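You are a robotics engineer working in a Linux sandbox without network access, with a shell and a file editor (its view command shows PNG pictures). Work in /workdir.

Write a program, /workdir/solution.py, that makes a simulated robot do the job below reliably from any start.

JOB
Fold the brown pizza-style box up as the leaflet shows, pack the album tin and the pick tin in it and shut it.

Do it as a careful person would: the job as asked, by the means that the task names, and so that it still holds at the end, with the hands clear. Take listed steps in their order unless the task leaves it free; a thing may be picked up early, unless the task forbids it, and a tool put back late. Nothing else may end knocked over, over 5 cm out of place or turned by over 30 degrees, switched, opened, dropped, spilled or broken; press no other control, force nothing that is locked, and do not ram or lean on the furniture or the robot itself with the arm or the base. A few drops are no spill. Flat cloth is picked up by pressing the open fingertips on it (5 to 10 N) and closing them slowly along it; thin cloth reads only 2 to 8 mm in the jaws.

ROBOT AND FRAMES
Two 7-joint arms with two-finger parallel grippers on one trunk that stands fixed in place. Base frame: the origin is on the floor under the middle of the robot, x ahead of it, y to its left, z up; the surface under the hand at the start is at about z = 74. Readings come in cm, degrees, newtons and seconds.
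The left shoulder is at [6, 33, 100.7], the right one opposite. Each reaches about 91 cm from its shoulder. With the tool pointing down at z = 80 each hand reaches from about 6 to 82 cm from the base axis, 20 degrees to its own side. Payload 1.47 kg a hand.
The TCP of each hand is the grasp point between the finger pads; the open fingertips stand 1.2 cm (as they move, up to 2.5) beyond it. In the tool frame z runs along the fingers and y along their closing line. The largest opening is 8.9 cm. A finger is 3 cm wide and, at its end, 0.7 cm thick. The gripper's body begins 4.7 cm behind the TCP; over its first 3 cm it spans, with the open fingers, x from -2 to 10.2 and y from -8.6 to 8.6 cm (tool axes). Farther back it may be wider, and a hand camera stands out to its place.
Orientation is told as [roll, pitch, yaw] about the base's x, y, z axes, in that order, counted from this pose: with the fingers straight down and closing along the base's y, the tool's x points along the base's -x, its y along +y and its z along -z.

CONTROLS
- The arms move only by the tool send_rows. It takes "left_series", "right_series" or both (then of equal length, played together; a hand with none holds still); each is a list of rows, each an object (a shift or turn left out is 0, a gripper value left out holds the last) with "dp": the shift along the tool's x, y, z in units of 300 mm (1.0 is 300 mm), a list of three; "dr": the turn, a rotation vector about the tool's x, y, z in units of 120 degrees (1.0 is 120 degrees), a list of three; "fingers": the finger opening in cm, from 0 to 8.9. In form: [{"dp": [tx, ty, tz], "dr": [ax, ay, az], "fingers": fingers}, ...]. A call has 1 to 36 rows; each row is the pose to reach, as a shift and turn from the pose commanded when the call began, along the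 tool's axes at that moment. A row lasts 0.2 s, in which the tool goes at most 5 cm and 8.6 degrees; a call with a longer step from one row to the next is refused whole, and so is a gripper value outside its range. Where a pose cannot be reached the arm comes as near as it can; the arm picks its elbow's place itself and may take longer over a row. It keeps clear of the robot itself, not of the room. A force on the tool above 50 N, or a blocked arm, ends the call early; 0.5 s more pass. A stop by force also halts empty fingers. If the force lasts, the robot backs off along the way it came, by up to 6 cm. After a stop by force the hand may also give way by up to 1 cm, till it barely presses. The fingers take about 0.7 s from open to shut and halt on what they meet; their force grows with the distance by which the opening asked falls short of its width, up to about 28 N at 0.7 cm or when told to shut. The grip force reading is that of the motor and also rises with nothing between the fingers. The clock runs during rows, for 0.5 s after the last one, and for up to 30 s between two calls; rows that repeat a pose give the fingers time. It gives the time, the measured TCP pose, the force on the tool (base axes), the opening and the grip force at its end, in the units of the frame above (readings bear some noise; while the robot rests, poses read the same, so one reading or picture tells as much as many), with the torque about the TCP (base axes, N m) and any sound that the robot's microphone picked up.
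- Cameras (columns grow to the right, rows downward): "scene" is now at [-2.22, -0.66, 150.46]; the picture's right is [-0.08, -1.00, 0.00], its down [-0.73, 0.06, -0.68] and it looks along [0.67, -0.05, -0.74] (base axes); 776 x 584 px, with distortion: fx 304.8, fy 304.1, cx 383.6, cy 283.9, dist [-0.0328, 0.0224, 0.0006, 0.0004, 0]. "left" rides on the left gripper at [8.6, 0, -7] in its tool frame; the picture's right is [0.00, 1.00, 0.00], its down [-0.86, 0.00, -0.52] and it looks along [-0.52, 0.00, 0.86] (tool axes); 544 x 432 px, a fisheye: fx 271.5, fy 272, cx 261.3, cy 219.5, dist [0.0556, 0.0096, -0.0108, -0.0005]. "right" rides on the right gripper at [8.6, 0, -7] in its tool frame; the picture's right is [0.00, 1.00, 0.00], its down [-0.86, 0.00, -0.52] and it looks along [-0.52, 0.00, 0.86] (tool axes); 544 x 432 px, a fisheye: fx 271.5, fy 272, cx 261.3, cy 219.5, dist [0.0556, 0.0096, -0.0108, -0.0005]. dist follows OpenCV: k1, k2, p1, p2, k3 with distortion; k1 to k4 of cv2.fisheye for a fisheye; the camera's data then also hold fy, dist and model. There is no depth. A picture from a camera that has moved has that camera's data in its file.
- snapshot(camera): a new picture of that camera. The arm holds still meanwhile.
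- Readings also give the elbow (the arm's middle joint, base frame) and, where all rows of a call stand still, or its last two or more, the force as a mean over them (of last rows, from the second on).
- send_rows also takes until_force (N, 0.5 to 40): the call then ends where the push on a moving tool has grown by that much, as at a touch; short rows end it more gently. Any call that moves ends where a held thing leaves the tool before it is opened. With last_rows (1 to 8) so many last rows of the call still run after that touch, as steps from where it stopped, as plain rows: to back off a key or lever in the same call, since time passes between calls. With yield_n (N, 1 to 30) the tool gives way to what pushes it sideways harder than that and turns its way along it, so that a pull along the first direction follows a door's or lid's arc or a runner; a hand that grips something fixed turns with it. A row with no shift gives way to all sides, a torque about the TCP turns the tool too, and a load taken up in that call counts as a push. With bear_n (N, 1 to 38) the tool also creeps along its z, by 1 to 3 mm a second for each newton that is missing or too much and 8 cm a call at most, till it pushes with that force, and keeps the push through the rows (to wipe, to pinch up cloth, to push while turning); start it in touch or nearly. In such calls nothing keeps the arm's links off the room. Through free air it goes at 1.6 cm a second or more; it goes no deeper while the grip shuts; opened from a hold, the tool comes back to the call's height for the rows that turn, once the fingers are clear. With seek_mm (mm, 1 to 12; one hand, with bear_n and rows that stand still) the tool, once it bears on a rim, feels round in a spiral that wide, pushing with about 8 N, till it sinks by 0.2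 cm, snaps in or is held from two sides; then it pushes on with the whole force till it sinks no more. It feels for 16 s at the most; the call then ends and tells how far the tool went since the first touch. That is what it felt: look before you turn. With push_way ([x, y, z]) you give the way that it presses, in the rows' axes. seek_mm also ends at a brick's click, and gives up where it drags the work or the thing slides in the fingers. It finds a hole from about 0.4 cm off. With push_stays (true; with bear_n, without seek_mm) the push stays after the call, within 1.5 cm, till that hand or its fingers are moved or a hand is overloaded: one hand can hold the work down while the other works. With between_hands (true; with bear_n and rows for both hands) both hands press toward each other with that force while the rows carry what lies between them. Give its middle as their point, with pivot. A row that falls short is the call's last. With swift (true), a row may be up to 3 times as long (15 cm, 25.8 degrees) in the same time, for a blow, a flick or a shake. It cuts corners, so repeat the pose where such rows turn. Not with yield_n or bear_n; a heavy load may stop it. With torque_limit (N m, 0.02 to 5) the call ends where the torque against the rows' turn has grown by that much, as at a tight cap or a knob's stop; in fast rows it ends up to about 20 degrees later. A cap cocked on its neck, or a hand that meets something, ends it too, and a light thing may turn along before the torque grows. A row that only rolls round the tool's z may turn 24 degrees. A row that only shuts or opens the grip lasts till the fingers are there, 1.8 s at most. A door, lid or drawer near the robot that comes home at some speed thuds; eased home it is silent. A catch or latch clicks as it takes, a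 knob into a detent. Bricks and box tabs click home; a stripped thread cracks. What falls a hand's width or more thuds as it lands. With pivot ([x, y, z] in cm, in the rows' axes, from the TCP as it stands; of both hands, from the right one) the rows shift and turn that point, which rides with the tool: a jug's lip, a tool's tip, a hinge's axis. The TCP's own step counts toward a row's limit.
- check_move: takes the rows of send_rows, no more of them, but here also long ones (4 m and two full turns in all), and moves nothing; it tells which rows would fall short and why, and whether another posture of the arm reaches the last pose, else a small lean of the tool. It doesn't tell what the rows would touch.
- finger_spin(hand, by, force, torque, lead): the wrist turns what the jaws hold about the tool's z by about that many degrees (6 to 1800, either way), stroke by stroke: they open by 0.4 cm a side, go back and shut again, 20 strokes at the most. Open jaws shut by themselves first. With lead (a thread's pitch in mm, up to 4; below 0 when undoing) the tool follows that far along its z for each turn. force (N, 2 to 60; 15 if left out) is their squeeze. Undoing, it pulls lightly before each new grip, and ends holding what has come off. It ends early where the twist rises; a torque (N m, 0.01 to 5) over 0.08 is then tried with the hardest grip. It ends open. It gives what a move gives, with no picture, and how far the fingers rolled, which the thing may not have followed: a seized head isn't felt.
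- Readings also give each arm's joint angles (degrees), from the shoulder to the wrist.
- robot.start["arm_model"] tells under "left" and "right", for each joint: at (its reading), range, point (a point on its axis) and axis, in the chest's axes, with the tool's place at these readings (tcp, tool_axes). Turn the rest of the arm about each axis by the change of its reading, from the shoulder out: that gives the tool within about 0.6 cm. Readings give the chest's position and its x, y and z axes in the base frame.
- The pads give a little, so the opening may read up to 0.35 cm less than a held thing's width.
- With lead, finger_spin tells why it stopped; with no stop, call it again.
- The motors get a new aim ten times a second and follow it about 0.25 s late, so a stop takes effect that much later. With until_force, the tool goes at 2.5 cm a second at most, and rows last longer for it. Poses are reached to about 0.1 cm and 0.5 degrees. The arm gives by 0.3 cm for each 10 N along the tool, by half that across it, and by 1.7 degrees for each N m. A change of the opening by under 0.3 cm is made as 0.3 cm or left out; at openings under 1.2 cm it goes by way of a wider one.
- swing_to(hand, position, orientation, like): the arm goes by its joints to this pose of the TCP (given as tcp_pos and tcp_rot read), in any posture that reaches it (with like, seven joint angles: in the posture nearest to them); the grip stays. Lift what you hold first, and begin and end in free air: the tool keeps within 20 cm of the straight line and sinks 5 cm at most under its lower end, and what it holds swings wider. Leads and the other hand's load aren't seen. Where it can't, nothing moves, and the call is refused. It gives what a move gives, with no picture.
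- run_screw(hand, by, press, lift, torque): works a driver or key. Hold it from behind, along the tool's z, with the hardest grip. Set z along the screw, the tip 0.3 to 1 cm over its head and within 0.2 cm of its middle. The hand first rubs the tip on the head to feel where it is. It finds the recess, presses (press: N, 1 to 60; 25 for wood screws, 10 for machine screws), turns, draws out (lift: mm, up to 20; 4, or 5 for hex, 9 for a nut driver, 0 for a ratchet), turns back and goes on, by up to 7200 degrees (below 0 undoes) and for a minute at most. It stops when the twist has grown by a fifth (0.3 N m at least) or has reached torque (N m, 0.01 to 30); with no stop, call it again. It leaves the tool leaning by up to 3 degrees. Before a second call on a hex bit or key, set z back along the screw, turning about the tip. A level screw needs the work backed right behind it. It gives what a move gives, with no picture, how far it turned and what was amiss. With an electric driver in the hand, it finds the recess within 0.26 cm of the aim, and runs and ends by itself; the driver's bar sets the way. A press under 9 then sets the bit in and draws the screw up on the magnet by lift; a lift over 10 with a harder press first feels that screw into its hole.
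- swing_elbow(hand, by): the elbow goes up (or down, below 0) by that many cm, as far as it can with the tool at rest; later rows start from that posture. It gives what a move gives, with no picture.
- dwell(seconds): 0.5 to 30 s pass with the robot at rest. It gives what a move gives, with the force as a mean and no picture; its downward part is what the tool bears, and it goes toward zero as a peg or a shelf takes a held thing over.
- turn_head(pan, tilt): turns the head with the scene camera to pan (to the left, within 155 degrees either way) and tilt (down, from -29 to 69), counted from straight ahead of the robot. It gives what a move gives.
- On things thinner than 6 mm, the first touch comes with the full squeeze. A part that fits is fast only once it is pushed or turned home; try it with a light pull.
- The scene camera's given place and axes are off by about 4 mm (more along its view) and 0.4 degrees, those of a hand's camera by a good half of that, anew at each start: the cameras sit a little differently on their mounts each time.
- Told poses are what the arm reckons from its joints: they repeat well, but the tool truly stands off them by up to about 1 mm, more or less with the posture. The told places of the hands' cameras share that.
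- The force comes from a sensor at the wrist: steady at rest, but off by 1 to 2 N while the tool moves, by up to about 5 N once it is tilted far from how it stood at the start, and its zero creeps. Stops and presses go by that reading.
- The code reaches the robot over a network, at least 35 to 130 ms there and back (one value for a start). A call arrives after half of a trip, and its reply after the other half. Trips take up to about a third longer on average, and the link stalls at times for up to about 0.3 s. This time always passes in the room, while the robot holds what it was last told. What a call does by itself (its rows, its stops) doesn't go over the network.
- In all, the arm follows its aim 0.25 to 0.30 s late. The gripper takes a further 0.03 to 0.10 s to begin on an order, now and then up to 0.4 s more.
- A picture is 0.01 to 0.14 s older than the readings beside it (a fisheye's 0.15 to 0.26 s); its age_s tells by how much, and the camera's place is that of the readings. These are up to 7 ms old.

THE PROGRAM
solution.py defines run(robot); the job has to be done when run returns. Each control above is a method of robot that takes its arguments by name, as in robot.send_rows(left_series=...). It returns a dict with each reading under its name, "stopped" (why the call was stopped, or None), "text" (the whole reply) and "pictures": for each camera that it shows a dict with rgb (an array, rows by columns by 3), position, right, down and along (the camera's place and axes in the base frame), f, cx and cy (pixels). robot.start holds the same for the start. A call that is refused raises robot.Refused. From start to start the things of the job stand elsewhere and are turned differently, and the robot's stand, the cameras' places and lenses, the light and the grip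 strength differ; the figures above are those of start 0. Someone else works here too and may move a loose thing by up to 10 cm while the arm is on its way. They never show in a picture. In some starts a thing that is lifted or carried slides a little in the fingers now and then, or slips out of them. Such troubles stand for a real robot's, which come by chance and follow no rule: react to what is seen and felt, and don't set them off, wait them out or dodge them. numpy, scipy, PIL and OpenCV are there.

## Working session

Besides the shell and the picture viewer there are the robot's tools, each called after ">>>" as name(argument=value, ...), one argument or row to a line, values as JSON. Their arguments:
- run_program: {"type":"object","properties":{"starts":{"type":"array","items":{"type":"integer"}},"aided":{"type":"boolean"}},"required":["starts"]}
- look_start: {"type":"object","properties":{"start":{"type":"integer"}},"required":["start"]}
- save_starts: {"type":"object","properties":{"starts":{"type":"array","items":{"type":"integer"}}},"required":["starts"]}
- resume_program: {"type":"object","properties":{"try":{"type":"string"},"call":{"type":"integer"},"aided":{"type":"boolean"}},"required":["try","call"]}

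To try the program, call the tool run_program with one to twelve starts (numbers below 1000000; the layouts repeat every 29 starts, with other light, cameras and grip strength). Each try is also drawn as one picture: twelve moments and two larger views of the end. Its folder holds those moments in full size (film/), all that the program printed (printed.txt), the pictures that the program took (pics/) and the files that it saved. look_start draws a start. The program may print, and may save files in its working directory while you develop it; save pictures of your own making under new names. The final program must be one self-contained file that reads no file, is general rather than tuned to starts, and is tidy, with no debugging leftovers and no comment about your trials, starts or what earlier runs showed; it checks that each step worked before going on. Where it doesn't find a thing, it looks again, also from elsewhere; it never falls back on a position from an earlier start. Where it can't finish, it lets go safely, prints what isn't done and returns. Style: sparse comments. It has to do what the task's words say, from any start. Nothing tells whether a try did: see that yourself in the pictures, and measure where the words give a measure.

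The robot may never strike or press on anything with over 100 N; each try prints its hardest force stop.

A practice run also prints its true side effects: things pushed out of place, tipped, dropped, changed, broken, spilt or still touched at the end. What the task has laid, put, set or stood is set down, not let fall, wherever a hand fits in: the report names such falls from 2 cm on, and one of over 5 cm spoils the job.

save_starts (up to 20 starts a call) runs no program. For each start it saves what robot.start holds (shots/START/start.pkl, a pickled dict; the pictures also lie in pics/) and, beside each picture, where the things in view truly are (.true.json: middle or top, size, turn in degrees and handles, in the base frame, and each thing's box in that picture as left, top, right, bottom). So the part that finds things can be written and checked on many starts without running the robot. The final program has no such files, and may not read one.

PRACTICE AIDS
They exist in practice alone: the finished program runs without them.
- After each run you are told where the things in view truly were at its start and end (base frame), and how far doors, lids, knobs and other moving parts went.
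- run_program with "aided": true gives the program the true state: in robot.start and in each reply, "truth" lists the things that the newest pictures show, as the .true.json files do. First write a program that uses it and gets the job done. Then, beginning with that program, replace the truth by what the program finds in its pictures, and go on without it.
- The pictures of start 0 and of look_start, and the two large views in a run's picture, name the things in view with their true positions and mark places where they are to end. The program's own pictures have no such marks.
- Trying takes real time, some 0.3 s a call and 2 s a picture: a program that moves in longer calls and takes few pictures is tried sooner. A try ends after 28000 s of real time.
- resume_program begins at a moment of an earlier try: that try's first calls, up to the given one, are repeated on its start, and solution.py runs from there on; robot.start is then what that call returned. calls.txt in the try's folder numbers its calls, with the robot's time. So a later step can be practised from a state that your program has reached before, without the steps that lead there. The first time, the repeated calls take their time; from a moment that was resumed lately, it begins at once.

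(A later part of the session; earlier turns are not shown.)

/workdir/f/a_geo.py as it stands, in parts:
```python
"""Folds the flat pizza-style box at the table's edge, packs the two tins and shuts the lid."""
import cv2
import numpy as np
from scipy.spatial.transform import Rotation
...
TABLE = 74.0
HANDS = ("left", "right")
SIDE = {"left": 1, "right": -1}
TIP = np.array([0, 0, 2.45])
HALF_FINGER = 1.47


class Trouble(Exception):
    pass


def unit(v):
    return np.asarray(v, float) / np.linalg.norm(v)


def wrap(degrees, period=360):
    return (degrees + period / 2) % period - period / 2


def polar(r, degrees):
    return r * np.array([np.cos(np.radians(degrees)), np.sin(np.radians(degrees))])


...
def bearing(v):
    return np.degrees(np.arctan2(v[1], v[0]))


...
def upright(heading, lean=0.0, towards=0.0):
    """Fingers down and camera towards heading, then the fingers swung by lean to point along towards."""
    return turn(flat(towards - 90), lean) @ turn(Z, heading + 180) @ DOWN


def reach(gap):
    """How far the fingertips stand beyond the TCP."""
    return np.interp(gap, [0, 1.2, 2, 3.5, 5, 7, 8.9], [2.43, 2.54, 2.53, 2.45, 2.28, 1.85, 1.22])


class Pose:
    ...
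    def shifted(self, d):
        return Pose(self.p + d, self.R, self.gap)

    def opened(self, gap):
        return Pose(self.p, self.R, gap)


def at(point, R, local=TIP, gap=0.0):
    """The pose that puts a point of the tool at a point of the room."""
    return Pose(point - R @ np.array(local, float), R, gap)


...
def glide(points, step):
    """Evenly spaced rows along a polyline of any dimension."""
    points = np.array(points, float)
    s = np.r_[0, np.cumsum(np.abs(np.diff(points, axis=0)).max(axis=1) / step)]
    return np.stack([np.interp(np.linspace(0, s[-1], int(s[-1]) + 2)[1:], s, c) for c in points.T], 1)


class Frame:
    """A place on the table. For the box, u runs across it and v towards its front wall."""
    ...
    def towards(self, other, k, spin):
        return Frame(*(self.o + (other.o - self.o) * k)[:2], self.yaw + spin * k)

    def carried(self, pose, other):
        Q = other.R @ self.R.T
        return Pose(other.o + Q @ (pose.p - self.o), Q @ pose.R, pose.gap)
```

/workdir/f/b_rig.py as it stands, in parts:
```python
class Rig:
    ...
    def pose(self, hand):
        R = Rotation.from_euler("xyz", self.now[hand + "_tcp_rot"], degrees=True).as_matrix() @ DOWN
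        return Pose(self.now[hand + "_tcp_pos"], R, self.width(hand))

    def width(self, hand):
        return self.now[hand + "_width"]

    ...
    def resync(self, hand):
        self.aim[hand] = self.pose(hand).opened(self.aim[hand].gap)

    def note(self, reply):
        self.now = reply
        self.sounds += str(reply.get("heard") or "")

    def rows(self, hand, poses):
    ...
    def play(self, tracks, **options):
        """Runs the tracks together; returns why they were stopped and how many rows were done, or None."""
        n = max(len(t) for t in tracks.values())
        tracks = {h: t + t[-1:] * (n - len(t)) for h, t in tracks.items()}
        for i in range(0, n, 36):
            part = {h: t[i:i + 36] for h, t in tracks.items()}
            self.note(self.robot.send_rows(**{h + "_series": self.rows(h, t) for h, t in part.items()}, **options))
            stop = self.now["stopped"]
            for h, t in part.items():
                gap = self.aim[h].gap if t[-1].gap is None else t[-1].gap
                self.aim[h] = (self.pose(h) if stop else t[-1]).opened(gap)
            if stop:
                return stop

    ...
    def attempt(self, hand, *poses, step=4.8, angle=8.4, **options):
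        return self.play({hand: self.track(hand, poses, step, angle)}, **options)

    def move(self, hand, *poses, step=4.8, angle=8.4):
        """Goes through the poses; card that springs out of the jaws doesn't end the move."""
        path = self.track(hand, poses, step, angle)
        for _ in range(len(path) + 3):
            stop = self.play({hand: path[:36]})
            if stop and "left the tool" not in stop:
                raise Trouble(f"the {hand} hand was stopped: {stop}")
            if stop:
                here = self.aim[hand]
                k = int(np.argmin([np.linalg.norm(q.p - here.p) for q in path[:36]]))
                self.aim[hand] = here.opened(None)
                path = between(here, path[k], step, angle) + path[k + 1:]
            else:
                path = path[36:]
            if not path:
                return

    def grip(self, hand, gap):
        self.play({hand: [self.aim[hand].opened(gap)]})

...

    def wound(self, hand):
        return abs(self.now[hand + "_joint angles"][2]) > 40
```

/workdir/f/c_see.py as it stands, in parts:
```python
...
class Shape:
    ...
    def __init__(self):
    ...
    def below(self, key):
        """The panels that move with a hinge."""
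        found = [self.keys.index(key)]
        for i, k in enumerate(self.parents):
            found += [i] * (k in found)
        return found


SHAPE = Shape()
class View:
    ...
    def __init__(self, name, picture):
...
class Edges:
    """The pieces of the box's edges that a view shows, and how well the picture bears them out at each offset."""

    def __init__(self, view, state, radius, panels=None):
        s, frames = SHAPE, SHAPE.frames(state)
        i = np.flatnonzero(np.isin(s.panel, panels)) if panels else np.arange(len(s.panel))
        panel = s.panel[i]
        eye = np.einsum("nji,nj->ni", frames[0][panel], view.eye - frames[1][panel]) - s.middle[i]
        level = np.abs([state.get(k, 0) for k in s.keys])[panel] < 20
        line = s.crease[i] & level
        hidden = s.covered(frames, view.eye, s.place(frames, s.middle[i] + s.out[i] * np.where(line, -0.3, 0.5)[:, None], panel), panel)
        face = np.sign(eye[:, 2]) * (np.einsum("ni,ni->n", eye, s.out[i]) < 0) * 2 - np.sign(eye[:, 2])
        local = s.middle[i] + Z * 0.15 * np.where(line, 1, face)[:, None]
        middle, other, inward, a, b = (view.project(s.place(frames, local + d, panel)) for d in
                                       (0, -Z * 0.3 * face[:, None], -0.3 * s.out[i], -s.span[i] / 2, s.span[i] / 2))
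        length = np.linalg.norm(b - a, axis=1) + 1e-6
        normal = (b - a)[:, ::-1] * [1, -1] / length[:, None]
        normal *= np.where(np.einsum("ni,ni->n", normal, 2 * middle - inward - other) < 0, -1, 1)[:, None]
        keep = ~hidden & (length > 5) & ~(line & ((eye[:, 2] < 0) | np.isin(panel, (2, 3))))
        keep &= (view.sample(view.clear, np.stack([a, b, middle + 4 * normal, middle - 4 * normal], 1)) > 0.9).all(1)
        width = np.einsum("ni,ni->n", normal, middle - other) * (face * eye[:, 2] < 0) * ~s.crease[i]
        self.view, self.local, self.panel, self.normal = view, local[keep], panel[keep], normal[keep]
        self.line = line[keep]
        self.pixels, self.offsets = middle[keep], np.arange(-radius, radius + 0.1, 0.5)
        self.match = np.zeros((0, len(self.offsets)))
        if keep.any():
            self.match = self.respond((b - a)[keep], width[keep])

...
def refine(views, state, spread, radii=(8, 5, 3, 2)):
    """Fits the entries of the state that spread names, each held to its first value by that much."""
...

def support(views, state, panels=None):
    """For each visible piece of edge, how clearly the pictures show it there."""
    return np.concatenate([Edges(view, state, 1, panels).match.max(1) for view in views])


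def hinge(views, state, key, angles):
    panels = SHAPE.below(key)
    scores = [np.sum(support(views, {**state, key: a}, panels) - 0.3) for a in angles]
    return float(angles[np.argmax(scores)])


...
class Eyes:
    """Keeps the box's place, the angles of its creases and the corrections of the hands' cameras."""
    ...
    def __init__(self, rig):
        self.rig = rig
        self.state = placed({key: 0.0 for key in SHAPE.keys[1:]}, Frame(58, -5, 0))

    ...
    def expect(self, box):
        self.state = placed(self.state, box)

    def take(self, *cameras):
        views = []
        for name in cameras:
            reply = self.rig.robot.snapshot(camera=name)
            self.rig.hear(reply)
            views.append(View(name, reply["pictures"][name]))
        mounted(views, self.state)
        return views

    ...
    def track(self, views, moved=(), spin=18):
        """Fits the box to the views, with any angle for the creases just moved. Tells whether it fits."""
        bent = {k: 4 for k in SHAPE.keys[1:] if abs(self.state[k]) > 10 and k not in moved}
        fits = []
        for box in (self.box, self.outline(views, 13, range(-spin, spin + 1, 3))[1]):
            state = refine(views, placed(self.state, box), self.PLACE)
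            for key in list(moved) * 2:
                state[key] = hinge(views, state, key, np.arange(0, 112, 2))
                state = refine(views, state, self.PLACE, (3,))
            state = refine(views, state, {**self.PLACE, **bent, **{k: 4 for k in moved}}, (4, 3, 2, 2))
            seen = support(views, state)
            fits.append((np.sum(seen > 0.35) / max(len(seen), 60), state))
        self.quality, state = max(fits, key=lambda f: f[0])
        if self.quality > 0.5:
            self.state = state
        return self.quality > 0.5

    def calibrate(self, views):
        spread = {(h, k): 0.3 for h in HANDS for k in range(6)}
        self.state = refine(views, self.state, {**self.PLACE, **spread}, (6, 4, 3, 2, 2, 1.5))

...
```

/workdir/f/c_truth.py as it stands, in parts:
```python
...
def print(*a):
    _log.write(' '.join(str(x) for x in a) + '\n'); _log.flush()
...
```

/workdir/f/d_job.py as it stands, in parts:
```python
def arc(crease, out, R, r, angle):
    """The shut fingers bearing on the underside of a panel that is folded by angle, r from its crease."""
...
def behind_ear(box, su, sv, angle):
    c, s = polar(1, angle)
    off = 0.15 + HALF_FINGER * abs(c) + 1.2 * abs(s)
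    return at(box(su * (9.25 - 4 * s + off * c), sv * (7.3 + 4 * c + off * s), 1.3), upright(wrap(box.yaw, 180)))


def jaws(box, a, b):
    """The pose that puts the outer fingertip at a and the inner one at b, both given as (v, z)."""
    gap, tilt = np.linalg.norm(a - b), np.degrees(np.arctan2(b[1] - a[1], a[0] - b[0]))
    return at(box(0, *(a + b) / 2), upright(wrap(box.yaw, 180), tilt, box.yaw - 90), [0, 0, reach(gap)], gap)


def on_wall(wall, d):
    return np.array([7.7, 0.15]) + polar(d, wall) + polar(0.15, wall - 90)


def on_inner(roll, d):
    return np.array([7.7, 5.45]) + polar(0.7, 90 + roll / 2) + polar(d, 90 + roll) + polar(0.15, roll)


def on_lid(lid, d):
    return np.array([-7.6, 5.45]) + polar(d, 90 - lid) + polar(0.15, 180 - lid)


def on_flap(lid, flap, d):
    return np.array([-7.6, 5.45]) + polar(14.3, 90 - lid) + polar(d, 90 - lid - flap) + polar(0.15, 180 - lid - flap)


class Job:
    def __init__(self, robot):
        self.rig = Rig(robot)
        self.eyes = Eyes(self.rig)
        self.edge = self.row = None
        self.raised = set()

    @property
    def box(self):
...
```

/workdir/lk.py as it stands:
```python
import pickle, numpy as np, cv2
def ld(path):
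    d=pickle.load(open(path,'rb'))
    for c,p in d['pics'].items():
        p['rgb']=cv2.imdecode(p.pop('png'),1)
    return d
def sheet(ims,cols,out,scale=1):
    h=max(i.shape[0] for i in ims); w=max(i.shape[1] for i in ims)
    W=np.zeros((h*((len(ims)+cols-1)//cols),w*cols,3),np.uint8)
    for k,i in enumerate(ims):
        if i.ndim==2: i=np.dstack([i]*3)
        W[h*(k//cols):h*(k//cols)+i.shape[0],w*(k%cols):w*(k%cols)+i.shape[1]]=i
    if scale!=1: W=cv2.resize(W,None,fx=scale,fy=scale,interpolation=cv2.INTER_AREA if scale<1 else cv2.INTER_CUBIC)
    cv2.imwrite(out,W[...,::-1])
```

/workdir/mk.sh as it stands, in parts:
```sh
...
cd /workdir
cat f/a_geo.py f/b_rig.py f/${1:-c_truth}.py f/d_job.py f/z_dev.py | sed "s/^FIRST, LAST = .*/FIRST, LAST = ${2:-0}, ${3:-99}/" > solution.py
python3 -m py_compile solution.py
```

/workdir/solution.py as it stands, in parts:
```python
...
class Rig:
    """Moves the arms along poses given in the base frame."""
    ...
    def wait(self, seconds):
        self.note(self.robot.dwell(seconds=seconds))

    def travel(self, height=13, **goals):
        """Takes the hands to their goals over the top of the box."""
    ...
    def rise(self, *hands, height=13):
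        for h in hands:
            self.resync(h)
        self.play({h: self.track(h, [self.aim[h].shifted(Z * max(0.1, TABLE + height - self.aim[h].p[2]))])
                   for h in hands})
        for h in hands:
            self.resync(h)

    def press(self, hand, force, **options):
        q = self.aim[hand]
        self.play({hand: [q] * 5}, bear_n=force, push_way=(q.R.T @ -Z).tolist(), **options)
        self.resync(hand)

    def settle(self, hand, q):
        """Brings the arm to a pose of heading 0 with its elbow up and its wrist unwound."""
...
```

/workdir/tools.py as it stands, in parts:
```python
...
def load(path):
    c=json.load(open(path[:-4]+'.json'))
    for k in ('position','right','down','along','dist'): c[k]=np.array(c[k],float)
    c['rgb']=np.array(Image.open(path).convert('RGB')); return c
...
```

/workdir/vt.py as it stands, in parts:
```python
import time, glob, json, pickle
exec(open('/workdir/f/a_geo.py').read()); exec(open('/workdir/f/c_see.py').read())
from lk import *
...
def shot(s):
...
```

```bash
cd /workdir; python3 - <<'E'
s=open('f/c_see.py').read()
s=s.replace('''        """The panels that move with a hinge."""''','''        """The pieces that move with a hinge."""''')
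s=s.replace('''            found += [i] * (k in found)
        return found''','''            found += [i] * (k in found)
        return np.isin(self.panel, found) & ~(self.crease & (self.panel == found[0]))''')
s=s.replace("def __init__(self, view, state, radius, panels=None):","def __init__(self, view, state, radius, pieces=True):")
s=s.replace("i = np.flatnonzero(np.isin(s.panel, panels)) if panels else np.arange(len(s.panel))","i = np.flatnonzero(pieces & (s.panel >= 0))")
s=s.replace("def support(views, state, panels=None):","def support(views, state, pieces=True):").replace("Edges(view, state, 1, panels)","Edges(view, state, 1, pieces)")
s=s.replace('''    panels = SHAPE.below(key)
    scores = [np.sum(support(views, {**state, key: a}, panels) - 0.3) for a in angles]''','''    scores = [np.sum(support(views, {**state, key: a}, SHAPE.below(key)) - 0.3) for a in angles]''')
s=s.replace("        self.rig = rig\n        self.state =","        self.rig, self.locked = rig, ()\n        self.state =")
s=s.replace("if abs(self.state[k]) > 10 and k not in moved}","if (abs(self.state[k]) > 10 or k in moved) and k not in self.locked}")
s=s.replace("{**self.PLACE, **bent, **{k: 4 for k in moved}}","{**self.PLACE, **bent}")
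s=s.replace('''    def calibrate(self''','''    def unmoved(self, camera):
        views = self.take(camera)
        state = refine(views, self.state, self.PLACE)
        seen = support(views, state)
        self.quality = np.mean(seen > 0.35) if len(seen) > 12 else 1
        return self.quality > 0.5 and np.hypot(state["x"] - self.state["x"], state["y"] - self.state["y"]) < 0.7

    def calibrate(self''')
open('f/c_see.py','w').write(s)

s=open('f/b_rig.py').read()
s=s.replace('''    def note(self, reply):
        self.now = reply
        self.sounds += str(reply.get("heard") or "")
''','''    def hear(self, reply):
        self.sounds += str(reply.get("heard") or "")

    def note(self, reply):
        self.now = reply
        self.hear(reply)
''')
s=s.replace('returns why they were stopped and how many rows were done, or None.','returns why they were stopped, or None.')
s=s.replace("def move(self, hand, *poses, step=4.8, angle=8.4):","def move(self, hand, *poses, step=4.8, angle=8.4, **options):")
s=s.replace("stop = self.play({hand: path[:36]})","stop = self.play({hand: path[:36]}, **options)")
s=s.replace('''    def wound(self''','''    def let_go(self):
        """Slackens any grip and draws the hands back along their fingers, the more leaning one first."""
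        for h in sorted(HANDS, key=lambda h: -self.pose(h).R[2, 2]):
            self.resync(h)
            if self.aim[h].p[2] < TABLE + 20:
                if self.aim[h].gap == 0 and self.width(h) > 0.12:
                    self.grip(h, self.width(h) + 1.5)
                self.attempt(h, self.aim[h].shifted(-6 * self.aim[h].R[:, 2]), step=1.5)

    def wound(self''')
open('f/b_rig.py','w').write(s)

s=open('f/a_geo.py').read()
s=s.replace("import cv2\n","from collections import namedtuple\n\nimport cv2\n")
s=s.replace("HALF_FINGER = 1.47\n",'''HALF_FINGER = 1.47

Tin = namedtuple("Tin", "name colour length width height berth")
TINS = (Tin("album tin", "blue", 9.4, 5.4, 1.8, (-3.4, -0.8)), Tin("pick tin", "red", 6.0, 4.4, 1.6, (4.0, -1.0)))
''')
open('f/a_geo.py','w').write(s)
E
python3 v2.py | tail -n 9
python3 - <<'E'
from vt import *
for s in range(29):
    st,state,T=shot(s); b=Frame(state['x'],state['y'],state['yaw']); w=1 if abs(b.yaw)<90 else -1
    sp=sorted([b(0,3),b(0,-21)],key=lambda p:-p[1])
    print(s,b.o[:2],round(b.yaw),[round(np.linalg.norm(p-[6,33*k,74])) for p,k in zip(sp,(1,-1))],np.round(st['left_tcp_pos']),np.round(st['right_tcp_pos']),st['head pan, tilt'] if 'head pan, tilt' in st else '')
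E
```

```text
True q=0.90 1.4s [ 0.19  0.29 -0.29] front=-1 top=-7 inner=-9 s+=5 e++=-4 e+-=1 w+*=1 s-=-0 e-+=-7 e--=1
True q=0.87 0.4s [ 0.21  0.27 -0.32] front=-1 top=-7 inner=-9 s+=5 e++=-3 e+-=2 w+=0 s-=0 e-+=-6 e--=1
True q=0.89 0.4s [ 0.19  0.16 -0.34] front=2 top=-7 inner=-9 s+=0 e++=-3 e+-=-0 w+=0 s-=2 e-+=-7 e--=-0
True q=0.89 0.9s [ 0.19  0.1  -0.42] front=2 top=-7 inner=-9 s+=0 e++=-3 e+-=-1 w+=-0 s-=4 e-+=-7 e--=-1 w-*=7
True q=0.90 1.0s [ 0.2   0.14 -0.5 ] front=2 top=-7 inner=-9 flap*=1 s+=0 e++=-3 e+-=-1 w+=0 s-=4 e-+=-7 e--=-1 w-=7
True q=0.86 1.6s [ 0.2   0.02 -0.25] front=2 top=-7 inner=-8 back*=0 flap=0 s+=0 e++=-3 e+-=-0 w+=0 s-=4 e-+=-7 e--=-1 w-=7
True q=0.88 0.4s [ 0.24  0.05 -0.28] front=1 top=-7 inner=-8 back=0 flap=0 s+=0 e++=-3 e+-=-0 w+=0 s-=3 e-+=-7 e--=-1 w-=7
True q=0.90 0.4s [ 0.22  0.01 -0.29] front=2 top=-6 inner=-9 back=0 flap=0 s+=-0 e++=-2 e+-=-1 w+=0 s-=4 e-+=-7 e--=-0 w-=7
True q=0.91 4.0s [ 0.23  0.19 -0.17] front=-0 top*=-91 inner*=-37 back*=-0 lid*=1 flap*=-17 s+=1 e++=-2 e+-=1 w+=1 s-=2 e-+=-6 e--=-2 w-=7
0 [61.2 -7.5] 1 [67, 56] [ 45.  12. 102.] [ 43. -29. 101.] [-4.7, 47.5]
1 [ 64. -14.] -170 [60, 61] [45.  8. 98.] [ 43. -34. 104.] [-6.8, 47.2]
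2 [ 60.5 -24.9] 1 [77, 56] [46.  2. 98.] [ 45. -38. 106.] [-21.5, 47.1]
3 [61.3  4.5] -5 [61, 56] [ 47.  26. 102.] [ 42. -20. 102.] [-3.8, 49.6]
4 [ 59.3 -16.6] -10 [71, 50] [ 45.  12. 104.] [ 54. -30. 101.] [-11.9, 48.7]
5 [59.   8.6] -18 [58, 51] [ 34.  62. 107.] [ 46. -66. 108.] [14.4, 41.1]
6 [58.1 -1.9] 17 [60, 59] [ 45.  24. 101.] [ 38. -10. 108.] [5.6, 49.7]
7 [ 62.6 -21.5] -4 [77, 56] [ 51.  59. 100.] [ 40. -35. 106.] [-9.8, 46.0]
8 [54.1 -2.6] 165 [56, 55] [ 43.  17. 107.] [ 41. -21. 103.] [-13.3, 43.3]
9 [61.8 -2.5] 1 [65, 57] [ 43.  17. 105.] [ 42. -20. 107.] [0.2, 47.7]
10 [61.1 16.5] 12 [56, 66] [ 39.  25. 106.] [ 45. -10.  99.] [11.3, 46.9]
11 [56.8 -1.6] 5 [60, 54] [ 44.  15. 100.] [ 47. -21.  99.] [-6.0, 49.7]
12 [61.2  1.5] 2 [62, 57] [ 44.  16. 104.] [ 41. -21. 107.] [-3.2, 47.4]
13 [61.5 -9.6] 14 [68, 61] [ 38.   8. 106.] [ 38. -27. 108.] [-12.9, 48.6]
14 [60.4 -6.2] -170 [54, 60] [ 45.  67. 104.] [ 43. -18. 108.] [4.2, 48.6]
15 [56.5  2.1] -16 [58, 47] [ 36.  60. 104.] [ 44. -15. 100.] [4.1, 44.1]
16 [58.1 -3.7] -13 [63, 48] [ 35.  60. 100.] [ 42. -20. 104.] [14.3, 50.9]
17 [59.5 15.8] 16 [55, 66] [ 49.  30. 100.] [ 38. -57. 105.] [6.5, 50.6]
18 [ 63.4 -25.7] -31 [81, 48] [52. 57. 98.] [ 40. -37. 105.] [-10.0, 47.4]
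19 [ 59.2 -11.5] 16 [67, 59] [52. 10. 99.] [ 41. -21. 104.] [-10.6, 48.5]
20 [56.7 -8.1] 178 [55, 55] [ 45.  12. 106.] [ 49. -25.  98.] [-6.2, 48.6]
21 [ 59.9 -16.5] -5 [71, 52] [50. 60. 98.] [ 40. -23. 105.] [-9.8, 49.0]
22 [ 60.7 -24.2] 33 [76, 67] [54.  9. 98.] [ 38. -34. 108.] [-12.0, 47.6]
23 [62.7 -7.5] 6 [68, 59] [ 43.  18. 103.] [ 56. -31.  99.] [-7.6, 37.1]
24 [ 58.9 -10.8] -15 [67, 47] [ 38.  57. 108.] [ 44. -24. 100.] [-0.3, 56.7]
25 [49.3 13.9] -18 [47, 46] [45. 31. 98.] [ 38.  -8. 107.] [18.3, 51.5]
26 [ 58.1 -16.4] 38 [69, 65] [ 44.  14. 104.] [ 42. -30. 103.] [3.8, 41.6]
27 [57.1 -9.1] 168 [60, 55] [ 38.   8. 106.] [ 29. -66. 100.] [-13.6, 49.4]
28 [ 60.8 -21.7] 179 [65, 55] [46.  7. 98.] [ 40. -28. 108.] [-12.0, 46.4]
```

```bash
cd /workdir; cp f/d_job.py f/d_job_old.py; python3 - <<'E'
s=open('f/d_job.py').read()
head=s[:s.index("class Job:")]
body='''def shoulder(hand):
    return np.array([6, 33 * SIDE[hand], TABLE])


def parked(hand):
    return Pose([46, 46 * SIDE[hand], TABLE + 25], upright(0))


class Job:
    def __init__(self, robot):
        self.rig = Rig(robot)
        self.eyes = Eyes(self.rig)
        self.edge = self.corner = None
        self.loose = ()

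    @property
    def box(self):
        return self.eyes.box

    @property
    def facing(self):
        """1 when the front wall points to the robot's left, -1 when it points to its right."""
        return 1 if abs(self.box.yaw) < 90 else -1

    def angle(self, *key):
        return self.eyes.state[key if len(key) > 1 else key[0]]

    def bend(self, angles):
        """Notes which creases the next look has to measure, and where they should come to rest."""
        self.eyes.state.update(angles)
        self.loose = tuple(angles)

    def watch(self, height=24):
        rig, (x, y, _) = self.rig, self.box(0, -5)
        x, y = np.clip(x, 42, 56), np.clip(y, -19, 19)
        poses = {h: Pose([x, y + 17 * SIDE[h], TABLE + height], upright(0), 0.0) for h in HANDS}
        rig.rise(*HANDS, height=15)
        rig.travel(20, **poses)
        for h in HANDS:
            if rig.wound(h):
                rig.settle(h, poses[h])
        return self.eyes.take(*HANDS)

    def look(self):
        for height in (24, 28, 21):
            views = self.watch(height)
            if self.eyes.track(views, self.loose):
                self.loose = ()
                return views
            self.rig.travel(22, **{h: parked(h) for h in HANDS})
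            self.eyes.discover()
            self.loose = tuple(k for k in SHAPE.keys[1:] if self.eyes.state[k] > 10 and k not in self.eyes.locked)
        raise Lost("the box can't be made out")

    def until(self, done, action, failure, tries=3):
        """Acts and looks till the result is there."""
        for n in range(tries):
            if done():
                return
            try:
                action(n)
            except Trouble as trouble:
                print(f"{trouble}; looking again")
                self.rig.let_go()
            self.look()
        if not done():
            raise Lost(failure)

    def confirm(self, hand):
        if not self.eyes.unmoved(hand):
            raise Trouble("the box isn't where it was")

    def hold(self, hand, u, v, force=15, lean=20):
        q = at(self.box(u, v, 0.9), upright(0, lean, -90 * SIDE[hand]))
        self.rig.travel(**{hand: q.shifted(Z * 10)})
        self.confirm(hand)
        self.rig.move(hand, q)
        self.rig.press(hand, force, push_stays=True)

    def fold(self, hand, crease, out, R, r, peak, wait, clear=4):
        """Gets a finger under a panel that overhangs the table and takes it round."""
        rig, a = self.rig, arc(crease, out, R, r, 0)
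        rig.travel(**{hand: a.shifted(out * clear + Z * 3)})
        rig.move(hand, a.shifted(out * clear - Z * 1.8), a.shifted(-Z * 1.8), step=2)
        self.sweep(hand, [arc(crease, out, R, r, t) for t in np.linspace(-10, peak, int(peak / 6))], wait)
        rig.move(hand, rig.aim[hand].shifted(out * 4 + Z * 4))

    def sweep(self, hand, path, wait):
        """Card springs back, so it is bent well beyond its place and kept there a while."""
        self.rig.move(hand, *path)
        self.rig.wait(wait)
        self.eyes.peek(hand)
        self.rig.move(hand, *path[:int(len(path) * 0.4):-2])

    def drag(self, goal):
        """Slides the flat blank under the open fingertips."""
        rig, box = self.rig, self.box
        spin = wrap(goal.yaw - box.yaw)
        spots = dict(zip(HANDS, sorted([box(0, 3, 0.6), box(0, -21, 0.6)], key=lambda p: -p[1])))
        far = max(HANDS, key=lambda h: np.linalg.norm(spots[h] - shoulder(h)))
        if np.linalg.norm(spots[far] - shoulder(far)) > 68:
            rig.move(far, parked(far))
            spots = {h: box(0, -7, 0.6) for h in HANDS if h != far}
        rig.travel(**{h: at(p, upright(wrap(box.yaw, 180)), [0, 0, reach(8.9)], 8.9) for h, p in spots.items()})
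        rig.play({h: [rig.aim[h]] * 4 for h in spots}, bear_n=10)
        for h in spots:
            rig.resync(h)
        n = int(max(np.linalg.norm(goal(0, v) - box(0, v)) for v in (3, -21))) + 1
        self.eyes.expect(box.towards(goal, 0.9, spin))
        rig.play({h: [box.carried(rig.aim[h], box.towards(goal, k / n, spin)) for k in range(1, n + 1)]
                  for h in spots}, bear_n=10)

    def carry(self, goal):
        """Pinches a raised side and swings the box to the goal, its lid passing over the table's edge."""
        rig, box = self.rig, self.box
        spin = wrap(goal.yaw + 90) - wrap(box.yaw + 90)
        hand, other = HANDS[::-1] if spin > 30 else HANDS
        near = -SIDE[hand] if abs(spin) > 30 else -self.facing
        side = near if self.angle("side", near) > 45 else -near
        heading = wrap(box.yaw + spin / 2 + 90 - 45 * SIDE[hand], 180) + 45 * SIDE[hand] - spin / 2
        q = at(box(side * 9.3, -4, 2.2), upright(heading), gap=4.0)
        rig.move(other, parked(other))
        rig.travel(**{hand: q.shifted(Z * 8)})
        self.confirm(hand)
        rig.move(hand, q)
        rig.grip(hand, 0.0)
        n = int(max(abs(spin) / 6, np.linalg.norm(goal.o - box.o))) + 3
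        path = [box.carried(rig.aim[hand], box.towards(goal, k, spin))
                .shifted(Z * 0.6 + X * abs(spin) / 70 * np.sin(np.pi * k)) for k in np.linspace(0, 1, n)]
        rig.attempt(hand, *path, path[-1].shifted(-Z * 0.6))
        here = rig.aim[hand]
        swing = here.R @ q.R.T
        self.eyes.expect(Frame(*(here.p + swing @ (box.o - q.p))[:2], bearing(swing @ box.u)))
        rig.grip(hand, 3.5)
        rig.rise(hand)
        rig.move(hand, Pose([45, 15 * SIDE[hand], TABLE + 20], upright(0)))

    def bring(self, goal, slack=0.8):
        def there():
            return (np.abs([self.box(0, v) - goal(0, v) for v in (15, -25)]) < [slack, 2.5, 1]).all()

        def shift(_):
            (self.carry if max(self.angle("side", s) for s in (1, -1)) > 45 else self.drag)(goal)

        self.until(there, shift, "the box doesn't stay where it is put", 7)

    def station(self, facing):
        """Where the near panels overhang the table's edge, clear of the table on the left."""
        y = np.clip(self.corner - 25, -17, -11)
        return Frame(self.edge + 9.5, y + 6, 0) if facing == 1 else Frame(self.edge + 6.4, y, 177)

    def survey(self):
        rig, eyes = self.rig, self.eyes
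        rig.play({h: [rig.aim[h].opened(0.0)] for h in HANDS})
        for y in (26, 40, 16):
            for h in HANDS:
                q = Pose([48, y * SIDE[h], TABLE + 27], upright(0))
                if not rig.settle(h, q):
                    rig.travel(22, **{h: q})
            edges, corners = zip(*map(white_table, eyes.take(*HANDS)))
            if len(sum(edges, [])) > 20 and corners[0] and eyes.discover():
                self.edge, self.corner = np.median(sum(edges, [])), np.percentile(corners[0], 75)
                return self.look()
        raise Lost("the box or the table's edge can't be found")

    def calibrate(self):
        """Sees the flat blank from two headings, which shows how the cameras sit on the hands."""
        self.bring(self.station(self.facing), 1.2)
        views = self.look()
        self.rig.travel(20, **{h: Pose(self.box(0, -6, 22) + 12 * SIDE[h] * Y, upright(80 * SIDE[h])) for h in HANDS})
        self.eyes.calibrate(views + self.eyes.take(*HANDS))

    def fold_sides(self):
        def fold(n):
            self.bring(self.station(w), 1.2)
            box, R = self.box, upright(0, 40, 0)
            self.rig.travel(left=Pose([self.edge - 3.5, box.o[1] + 6, TABLE + 14], R))
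            self.hold("right", 2 * w, -4 * w, lean=25)
            self.bend({("side", -w): 78})
            self.fold("left", box(-9.2 * w, 2.5 * w), -w * box.u, R, 4.2, 142, 5 + 5 * n)

        for w in (self.facing, -self.facing):
            self.until(lambda: self.angle("side", -w) > 68, fold, "a side doesn't stay up")

    def fold_ears(self):
        def flat_ones():
            return [su for su in (1, -1) if self.angle("ear", su, sv) < least]

        def fold(n):
            self.bring(self.station(-1), 1.2)
            hand, holder = HANDS[::-sv]
            ears = flat_ones()
            self.hold(holder, 0, -3.5 * sv, lean=25)
            self.bend({("ear", su, sv): least + 6 for su in ears})
            for su in ears:
                path = [behind_ear(self.box, su, sv, t) for t in np.linspace(-20, peak + 4 * n, 22)]
                self.rig.travel(**{hand: path[0]})
                self.sweep(hand, path, 4 + 5 * n)
                self.rig.rise(hand)

        for sv, peak, least in ((1, 148, 77), (-1, 166, 87)):
            self.until(lambda: not flat_ones(), fold, "an ear doesn't stay in")

    def raise_front(self):
        def fold(n):
            self.bring(self.station(-1), 0.8)
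            box, R = self.box, upright(-100, 40, 80)
            self.rig.travel(right=at(box(8.3, 24, 12), R))
            if key == "top":
                self.hold("left", -0.5, 10, force=18)
                self.bend({"top": 60})
                self.fold("right", box(8.3, 13.2), box.v, R, 4.3, 120, 2 + 3 * n)
            else:
                self.hold("left", -1, -4, lean=15)
                self.bend({"front": 45})
                self.fold("right", box(8.3, 7.7), box.v, R, 4.0, 90, 2 + 3 * n, clear=7.5)
                self.rig.move("right", self.rig.aim["right"].shifted(box.v * 5 + Z * 2))

        for key, least in (("top", 45), ("front", 35)):
            self.until(lambda: self.angle(key) > least, fold, "the front wall doesn't take its bend")

    def roll_front(self):
        rig = self.rig

        def locked():
            return self.angle("front") > 82 and "click" in rig.sounds

        def roll():
            box = self.box
            steps = [np.r_[a, a + polar(gap, 125)] for a, gap in
                     ((np.array([14.5, 1.8]), 8.8), (np.array([10.8, 1.8]), 8.8), (on_wall(65, 4), 8.8),
                      (on_wall(88, 4.2), 8.8), (on_wall(88, 4.2), 5.8))]
            steps += [np.r_[on_wall(90, a), on_inner(angle, b)] for angle, a, b in
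                      ((70, 3.8, 3.5), (90, 3.4, 3.5), (110, 3, 3.8), (125, 2.6, 4.1), (135, 2.2, 4.3),
                       (145, 1.6, 4.5), (155, 1.2, 4.6))]
            first = jaws(box, steps[0][:2], steps[0][2:])
            rig.travel(right=first.shifted(box.v * 3))
            self.hold("left", -1, -4, lean=15)
            self.bend({"front": 90})
            self.eyes.state.update({k: 90.0 for k in SANDWICH})
            rig.move("right", first)
            for a, b in zip(steps, steps[1:]):
                rig.move("right", *[jaws(box, p[:2], p[2:]) for p in glide([a, b], 0.4)])
                self.eyes.peek("right", "left")

        def lock(_):
            rig.sounds = ""
            if self.angle("front") < 82:
                roll()
            else:
                rig.travel(right=jaws(self.box, np.array([8.3, 1.3]), np.array([3.8, 1.3])))
                self.hold("left", -1, -4, lean=15)
                self.bend({"front": 90})
            rig.grip("right", 0.0)
            # Rocking the pinch walks the tabs over the bottom and into their slots.
            for tilt in [-2] + [12, -2] * 8:
                R = upright(wrap(self.box.yaw, 180), tilt, self.box.yaw - 90)
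                rig.move("right", at(self.box(0, 7.85 - rig.width("right") / 2, 1.3), R), angle=4)
                self.eyes.peek("right", "left")
                if tilt < 0 and (rig.width("right") < 1.05 or "click" in rig.sounds):
                    break
            rig.grip("right", 3.0)

        self.eyes.locked = SANDWICH
        self.until(locked, lock, "the inner wall doesn't lock")
        self.eyes.locked += ("front", ("side", 1), ("side", -1))
        self.eyes.state.update({k: 90.0 for k in self.eyes.locked})
        rig.travel(right=at(self.box(0, 7.15, 6.2), upright(self.box.yaw + 90 - 360 * (self.box.yaw > 0))))
        rig.press("right", 20)
        self.eyes.peek("right", "left")
        self.look()

    def fold_lid(self):
        turned = Frame(self.edge + 6.2, 10, -6)

        def wing(n):
            self.bring(self.station(-1) if w == -1 else turned, 1.2)
            box, R, (hand, holder) = self.box, upright(0, 40, 0), HANDS[::w]
            self.rig.travel(**{holder: at(box(2 * w, -30, 18), upright(0)), hand: at(box(-15 * w, -15, 12), R)})
            self.hold(holder, 2 * w, -22)
            self.bend({("wing", -w): 92})
            self.fold(hand, box(-8.7 * w, -19.5), -w * box.u, R, 3.2, 167 + 3 * n, 5 + 5 * n)

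        def flap(n):
            self.bring(turned, 1.2)
            box, R = self.box, upright(-100, 40, 80)
            self.rig.travel(right=at(box(-6, -37, 12), R))
            self.hold("left", 0, -19)
            self.bend({"flap": 50})
            self.fold("right", box(-6, -27.2), -box.v, R, 3.4, 95 + 5 * n, 0.5)

        for w in (-1, 1):
            self.until(lambda: self.angle("wing", -w) > 87, wing, "a wing doesn't stay up")
        self.until(lambda: self.angle("flap") > 40, flap, "the flap doesn't stay up")

    def raise_back(self):
        rig = self.rig

        def fold(n):
            self.bring(Frame(self.edge + 6.2, 10, -6), 1.2)
            box, R = self.box, upright(-100, 40, 80)
            crease, out = box(-6.3, -7.6), -box.v
            a, q = arc(crease, out, R, 17.5, 0), at(box(0, 7.35, 2.5), upright(box.yaw), gap=4.0)
            rig.travel(left=q.shifted(Z * 8), right=a.shifted(out * 7 + Z * 3))
            self.confirm("left")
            rig.move("left", q)
            rig.grip("left", 0.0)
            self.bend({"back": 40})
            rig.move("right", a.shifted(out * 7 - Z * 2.5), a.shifted(-Z * 2.5), step=2)
            rig.move("right", *[arc(crease, out, R, 17.5, t) for t in range(-4, 102, 5)])
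            rig.wait(2 + 3 * n)
            self.eyes.peek("right", "left")
            rig.move("right", *[arc(crease, out, R, 17.5, t) for t in range(95, 25, -5)])
            rig.move("right", rig.aim["right"].shifted(out * 8))
            rig.move("right", Pose([45, -35, TABLE + 22], R))
            rig.grip("left", 3.5)

        self.until(lambda: self.angle("back") > 30, fold, "the back wall doesn't stay up")

    def packing_place(self):
        def shift(_):
            box = self.box
            q = at(box(0, 7.35, 2.5), upright(box.yaw), gap=4.0)
            rig.travel(22, left=q.shifted(Z * 8), right=parked("right"))
            self.confirm("left")
            rig.move("left", q)
            rig.grip("left", 0.0)
            there = box.carried(rig.aim["left"], goal)
            self.eyes.expect(goal)
            rig.attempt("left", rig.aim["left"].shifted(Z * 0.3), there.shifted(Z * 0.3), there, step=1.5)
            rig.grip("left", 3.5)

        rig, goal = self.rig, Frame(max(self.edge + 12, 50), 0, 0)
        self.until(lambda: np.linalg.norm(self.box.o - goal.o) < 2 and abs(self.box.yaw) < 6, shift,
                   "the box doesn't stay where it is put")

    def over_tin(self, hand, p, z, heading=None):
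        """Fingertips over a point, leaning outwards as far as the arm's reach needs."""
        outwards = bearing(p - shoulder(hand))
        lean = np.interp(np.linalg.norm(p - shoulder(hand)), [66, 84], [10, 38])
        return at(p + Z * z, upright(outwards, lean, outwards), [-HALF_FINGER, 0, 2.5], 2.0)

    def spot(self, tin):
        """Finds a tin from the head, with the arms out of the way."""
        for y in (46, 60, 30):
            self.rig.travel(22, **{h: Pose([46 - y / 10, y * SIDE[h], TABLE + 25], upright(0)) for h in HANDS})
            place = self.eyes.tin(tin, "scene", Frame(self.edge + 25, self.corner - 32, 0), 35)
            if place:
                return place
        raise Lost(f"the {tin.name} can't be found")

    def approach(self, hand, tin, place):
        """Brings a hand's camera before a tin and follows it till it lies where it was last seen."""
        for _ in range(4):
            q = self.over_tin(hand, place.o, tin.height)
            self.rig.travel(20, **{hand: q.shifted(-12 * q.R[:, 2]).opened(8.9)})
            last, place = place, self.eyes.tin(tin, hand, place, 13)
            if place is None:
                break
            if np.linalg.norm(place.o - last.o) < 3:
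                return place
        raise Trouble(f"the {tin.name} isn't where it was")

    def pull(self, hand, tin, place):
        """Draws a far tin nearer under a fingertip."""
        rig = self.rig
        goal = np.array([69, SIDE[hand] * np.clip(SIDE[hand] * place.o[1], 13, 33), TABLE])
        rig.move(hand, self.over_tin(hand, place.o, tin.height + 0.5))
        rig.press(hand, 4)
        q = rig.aim[hand]
        z = (q.p + q.R @ [-HALF_FINGER, 0, 2.5])[2] - TABLE
        rig.attempt(hand, *[self.over_tin(hand, p, z) for p in glide([place.o, goal], 1.0)],
                    bear_n=4, push_way=(q.R.T @ -Z).tolist())
        rig.rise(hand)
        return Frame(*goal[:2], 0)

    def pack(self, tin):
        rig, packed = self.rig, []

        def fetch(_):
            self.packing_place()
            place = self.spot(tin)
            hand = "left" if place.o[1] > -4 else "right"
            place = self.approach(hand, tin, place)
            for _ in range(3):
                if np.linalg.norm(place.o - shoulder(hand)) > 69:
                    place = self.approach(hand, tin, self.pull(hand, tin, place))
            heading, pads = wrap(place.yaw, 180), [0, 0, reach(tin.width)]
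            q = at(place(0, 0, 0.3), upright(heading), pads, tin.width + 2.4)
            rig.travel(**{hand: q.shifted(Z * 7)})
            seen = self.eyes.tin(tin, hand, place, 6)
            if seen is None or np.linalg.norm(seen.o - place.o) > 0.8:
                raise Trouble(f"the {tin.name} isn't where it was")
            rig.move(hand, q.shifted(Z * 2.5))
            rig.move(hand, q, step=0.5, until_force=6)
            rig.grip(hand, 0.0)
            if abs(rig.width(hand) - tin.width) > 0.5:
                raise Trouble(f"the {tin.name} isn't in the fingers")
            box = self.box
            q = at(box(*tin.berth, 1.5), upright(box.yaw + np.copysign(90, heading)), pads)
            if rig.attempt(hand, rig.aim[hand].shifted(Z * 6.4), Pose(box(16, 0, 9), q.R), q.shifted(Z * 5.2), step=3):
                raise Trouble(f"the {tin.name} was lost on the way")
            self.confirm(hand)
            rig.attempt(hand, q, step=2)
            rig.attempt(hand, q.shifted(-Z * 1.4), step=0.3, until_force=3)
            rig.grip(hand, tin.width + 1)
            rig.rise(hand, height=16)
            seen = self.eyes.tin(tin, hand, Frame(*box(*tin.berth)[:2], 0), 6)
            if seen and np.linalg.norm(seen.o - box(*tin.berth)) < 1.5:
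                packed.append(tin)

        self.until(lambda: packed, fetch, f"the {tin.name} doesn't get into the box", 6)

    def shut(self):
        rig = self.rig

        def cage(lid, flap, tilt=None):
            a = on_flap(lid, flap, 2.3)
            if tilt is not None:
                return jaws(self.box, a, a + polar(4, 180 - tilt))
            c, s = polar(2.3, flap)
            return jaws(self.box, a, on_lid(lid, 14.3 + c - np.sqrt(16 - s * s)))

        def home(lid, tilt):
            b = on_lid(lid, 10.8)
            return jaws(self.box, b - polar(4, 180 - tilt), b)

        def tuck(n):
            box, back, lid = self.box, self.angle("back"), self.angle("lid")
            R, out = upright(box.yaw - 90, 40, box.yaw + 90), -box.v

            def under(back, lid):
                return arc(box(-1.5, *(np.array([-7.6, 0]) + polar(5.3, 180 - back))), out, R, 12.2 - lid / 24, back + lid)

            a = under(back, lid - 18)
            rig.travel(23, right=a.shifted(out * 7))
            top = at(box(0, 7.35, 6.1), upright(box.yaw + 90, 55, box.yaw - 90), [HALF_FINGER, 0, 2.45])
            rig.travel(left=top.shifted(Z * 5))
            self.confirm("left")
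            rig.move("left", top)
            rig.press("left", 8, push_stays=True)
            self.bend({"back": 90, "lid": 90})
            rig.move("right", a, *[under(t, lid) for t in np.linspace(back, 90, 6)], step=2)
            rig.move("right", *[under(90, t) for t in np.linspace(lid, 58, 7)], step=1)
            self.eyes.peek("right", "left")
            rig.resync("left")
            off, q = rig.aim["left"], cage(58, 50, 22)
            rig.move("left", off.shifted(Z + box.v), off.shifted(2 * Z + 7 * box.v), step=1.5)
            rig.move("left", q.shifted(9 * box.v + 4 * Z), q.shifted(4 * Z))
            rig.move("left", q, cage(61, 62, 22), step=0.8)
            self.eyes.peek("left", "right")
            stop = at(box(0, -7.8, 2.5), upright(box.yaw - 90), [-HALF_FINGER, 0, 2.45])
            rig.move("right", rig.aim["right"].shifted(out * 10), stop.shifted(out * 2))
            rig.move("right", stop, step=0.7)
            for q in [cage(*k) for k in ((62, 65), (63, 80), (64, 95), (65, 108), (67, 116 + 3 * n))]:
                rig.move("left", q, step=0.4, angle=4)
                self.eyes.peek("left", "right")
            for q in [cage(*k) for k in ((72, 116), (76, 112))] + [home(*k) for k in ((79, 19), (82, 13), (85, 6), (88, 0), (89.5, -3))]:
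                rig.move("left", q, step=0.4, angle=4, until_force=12)
                self.eyes.peek("left", "right")
            rig.wait(3)
            rig.move("left", rig.aim["left"].shifted(Z * 2), step=0.4)
            rig.move("right", stop.shifted(out * 3), step=0.7)
            self.eyes.state["flap"] = 90

        self.until(lambda: self.angle("lid") + self.angle("back") > 176, tuck, "the lid doesn't stay shut")

    def steps(self):
        return [("find the box", self.survey), ("bring it to the table's edge", self.calibrate),
                ("fold the sides up", self.fold_sides), ("fold the ears in", self.fold_ears),
                ("raise the front wall", self.raise_front), ("roll and lock the inner wall", self.roll_front),
                ("fold the lid's wings and flap", self.fold_lid), ("raise the back wall", self.raise_back),
                *[(f"pack the {tin.name}", lambda tin=tin: self.pack(tin)) for tin in TINS],
                ("shut the lid", self.shut)]
'''
open('f/d_job.py','w').write(head+body)
s=open('f/a_geo.py').read()
s=s.replace('''class Trouble(Exception):
    pass
''','''class Trouble(Exception):
    """One attempt at a step went wrong."""


class Lost(Exception):
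    """The job can't go on."""
''').replace("HALF_FINGER = 1.47\n",'''HALF_FINGER = 1.47
SANDWICH = ("top", "inner", ("ear", 1, 1), ("ear", -1, 1))
''')
open('f/a_geo.py','w').write(s)
s=open('f/c_see.py').read()
s=s.replace('''        views = []
        for name in cameras:''','''        views = []
        self.rig.wait(0.5)
        for name in cameras:''')
open('f/c_see.py','w').write(s)
E
cat > f/z_dev.py <<'E'

import pickle, time, traceback
np.set_printoptions(precision=2, suppress=True, linewidth=200)
_log = open('log.txt', 'w')
def print(*a):
    _log.write(' '.join(str(x) for x in a) + '\n'); _log.flush()
NAMES = {'right side': ('side', -1), 'left side': ('side', 1), 'right lid wing': ('wing', -1), 'left lid wing': ('wing', 1),
         'right front ear': ('ear', -1, 1), 'left front ear': ('ear', 1, 1), 'right back ear': ('ear', -1, -1), 'left back ear': ('ear', 1, -1),
         'front wall': 'front', 'wall top': 'top', 'inner wall': 'inner', 'back wall': 'back', 'lid': 'lid', 'lid flap': 'flap'}
SHORT = {k: (k if isinstance(k, str) else k[0][0] + ''.join('+' if x > 0 else '-' for x in k[1:])) for k in SHAPE.keys}
TRUE, COUNT, PICS = {}, [0], []
def read_truth(T):
    if isinstance(T, dict): T = T['things']
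    T = {t['name'].replace('brown pizza-style box', '').strip(): t for t in T or []}
    got = {}
    for n, t in T.items():
        if n in NAMES: got[NAMES[n]] = t['now']
        if n in ('album tin', 'pick tin'): got[n] = (*t['centre'], t['yaw'])
    if '' in T:
        c, yaw = T['']['centre'], T['']['yaw'] + 180
        for n in ('back wall', 'lid', 'front wall', 'inner wall', 'lid flap'):
            if n in T:
                yaw = bearing(np.array(T[n]['axis']) * (1 if n in ('front wall', 'inner wall') else -1)); break
        got.update(x=c[0], y=c[1], yaw=yaw)
    return got
_hear = Rig.hear
def hear(self, reply):
    _hear(self, reply)
    if reply.get('heard'): print(f"   [{reply.get('clock', 0):.0f}] HEARD", reply['heard'])
    if reply.get('stopped'): print(f"   [{reply.get('clock', 0):.0f}] STOP", reply['stopped'][:110])
    if reply.get('pictures') and reply.get('truth'): TRUE.update(read_truth(reply['truth']))
Rig.hear = hear
def save(eyes, views, kind, **more):
    COUNT[0] += 1
    pics = [(v.name, {**{k: x for k, x in v.lens.items() if k != 'rgb'}, 'png': cv2.imencode('.png', v.lens['rgb'])[1]}) for v in views]
    pickle.dump(dict(pics=pics, true=dict(TRUE), state=dict(eyes.state), locked=eyes.locked, clock=eyes.rig.now['clock'], table=(JOB[0].edge, JOB[0].corner), **more), open(f'{COUNT[0]:03d}_{kind}.pkl', 'wb'))
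    return f"[{eyes.rig.now['clock']:.0f}] {kind}{COUNT[0]}"
def err(s):
    return np.array([wrap(s[k] - TRUE[k]) for k in ('x', 'y', 'yaw')]) if 'x' in TRUE else ''
_track, _unmoved, _take, _tin, _cal, _disc = Eyes.track, Eyes.unmoved, Eyes.take, Eyes.tin, Eyes.calibrate, Eyes.discover
LAST_SHOWN = {}
def take(self, *c):
    PICS[:] = _take(self, *c); return list(PICS)
def track(self, views, moved=(), **k):
    before = dict(self.state); ok = _track(self, views, moved, **k); s = self.state
    ks = [k for k in SHAPE.keys[1:] if k in moved or abs(s[k] - LAST_SHOWN.get(k, 0)) > 2.5 or (k in TRUE and abs(TRUE[k] - LAST_SHOWN.get((k, 't'), 0)) > 2.5)]
    for k in ks: LAST_SHOWN[k], LAST_SHOWN[k, 't'] = s[k], TRUE.get(k, 0)
    print(save(self, views, 'look', before=before, moved=moved), f"q{self.quality:.2f} {s['x']:.1f} {s['y']:.1f} {wrap(s['yaw']):.1f}", err(s),
          ' '.join(f"{SHORT[k]}={s[k]:.0f}" + (f"({TRUE[k]:.0f})" if k in TRUE else '') for k in ks), '' if ok else 'FAILED')
    return ok
def unmoved(self, camera):
    ok = _unmoved(self, camera); tag = save(self, PICS, 'conf')
    if not ok or self.quality < 0.75: print('  ', tag, ok, f"q{self.quality:.2f}")
    return ok
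def tin(self, t, camera, near, radius):
    p = _tin(self, t, camera, near, radius)
    print('  ', save(self, PICS, 'tin', tin=tuple(t), near=(*near.o[:2], near.yaw), radius=radius), t.name, camera, p and np.array([*p.o[:2], p.yaw]), np.array(TRUE.get(t.name, [])))
    return p
def calibrate(self, views):
    _cal(self, views); print(save(self, views, 'cal'), err(self.state), *[np.array([self.state[h, k] for k in range(6)]) for h in HANDS], 'table', JOB[0].edge, JOB[0].corner)
def discover(self):
    ok = _disc(self); print(save(self, PICS, 'disc'), ok, err(self.state)); return ok
def peek(self, hand, cam=None):
    r = self.rig.now; got = {}
    if PEEK == 0: return
    if PEEK > 1:
        q = self.rig.robot.snapshot(camera=cam or hand); self.rig.hear({'heard': q.get('heard')}); got = read_truth(q.get('truth'))
    print(f"   [{r['clock']:.0f}] {hand[0]} F{r[hand + '_wrist_force']} w{r[hand + '_width']}", ' '.join(f"{SHORT[k]}={v:.0f}" for k, v in got.items() if k in SHORT and abs(v - TRUE.get(k, 0)) > 2.5))
Eyes.track, Eyes.unmoved, Eyes.take, Eyes.tin, Eyes.calibrate, Eyes.discover, Eyes.peek = track, unmoved, take, tin, calibrate, discover, peek
JOB = []
FIRST, LAST, PEEK, RESUME = 0, 99, 1, None
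def run(robot):
    job = Job(robot); JOB.append(job)
    if RESUME:
        job.eyes.state, job.eyes.locked, (job.edge, job.corner) = RESUME
        job.look()
    try:
        for i, (name, step) in enumerate(job.steps()):
            if FIRST <= i <= LAST:
                print(f"[{job.rig.now['clock']:.0f}] STEP {i} {name}")
                step()
        print('DONE')
    except Exception:
        print(traceback.format_exc()[-700:])
E
cat > mk.py <<'E'
# mk.py FIRST LAST PEEK [resume.pkl]
import sys, pickle, py_compile
a=sys.argv[1:]+[None]*4
res=None
if a[3]:
    d=pickle.load(open(a[3],'rb')); res=({k:round(float(v),3) for k,v in d['state'].items()},d['locked'],tuple(map(float,d['table'])))
s=''.join(open(f'/workdir/f/{n}.py').read() for n in ('a_geo','b_rig','c_see','d_job','z_dev'))
s=s.replace("FIRST, LAST, PEEK, RESUME = 0, 99, 1, None",f"FIRST, LAST, PEEK, RESUME = {a[0] or 0}, {a[1] or 99}, {a[2] or 1}, {res!r}")
open('/workdir/solution.py','w').write(s); py_compile.compile('/workdir/solution.py',doraise=True)
E
python3 mk.py 0 99 2; python3 -m pyflakes solution.py 2>&1 | head
```

```text
python3.13: No module named pyflakes
```

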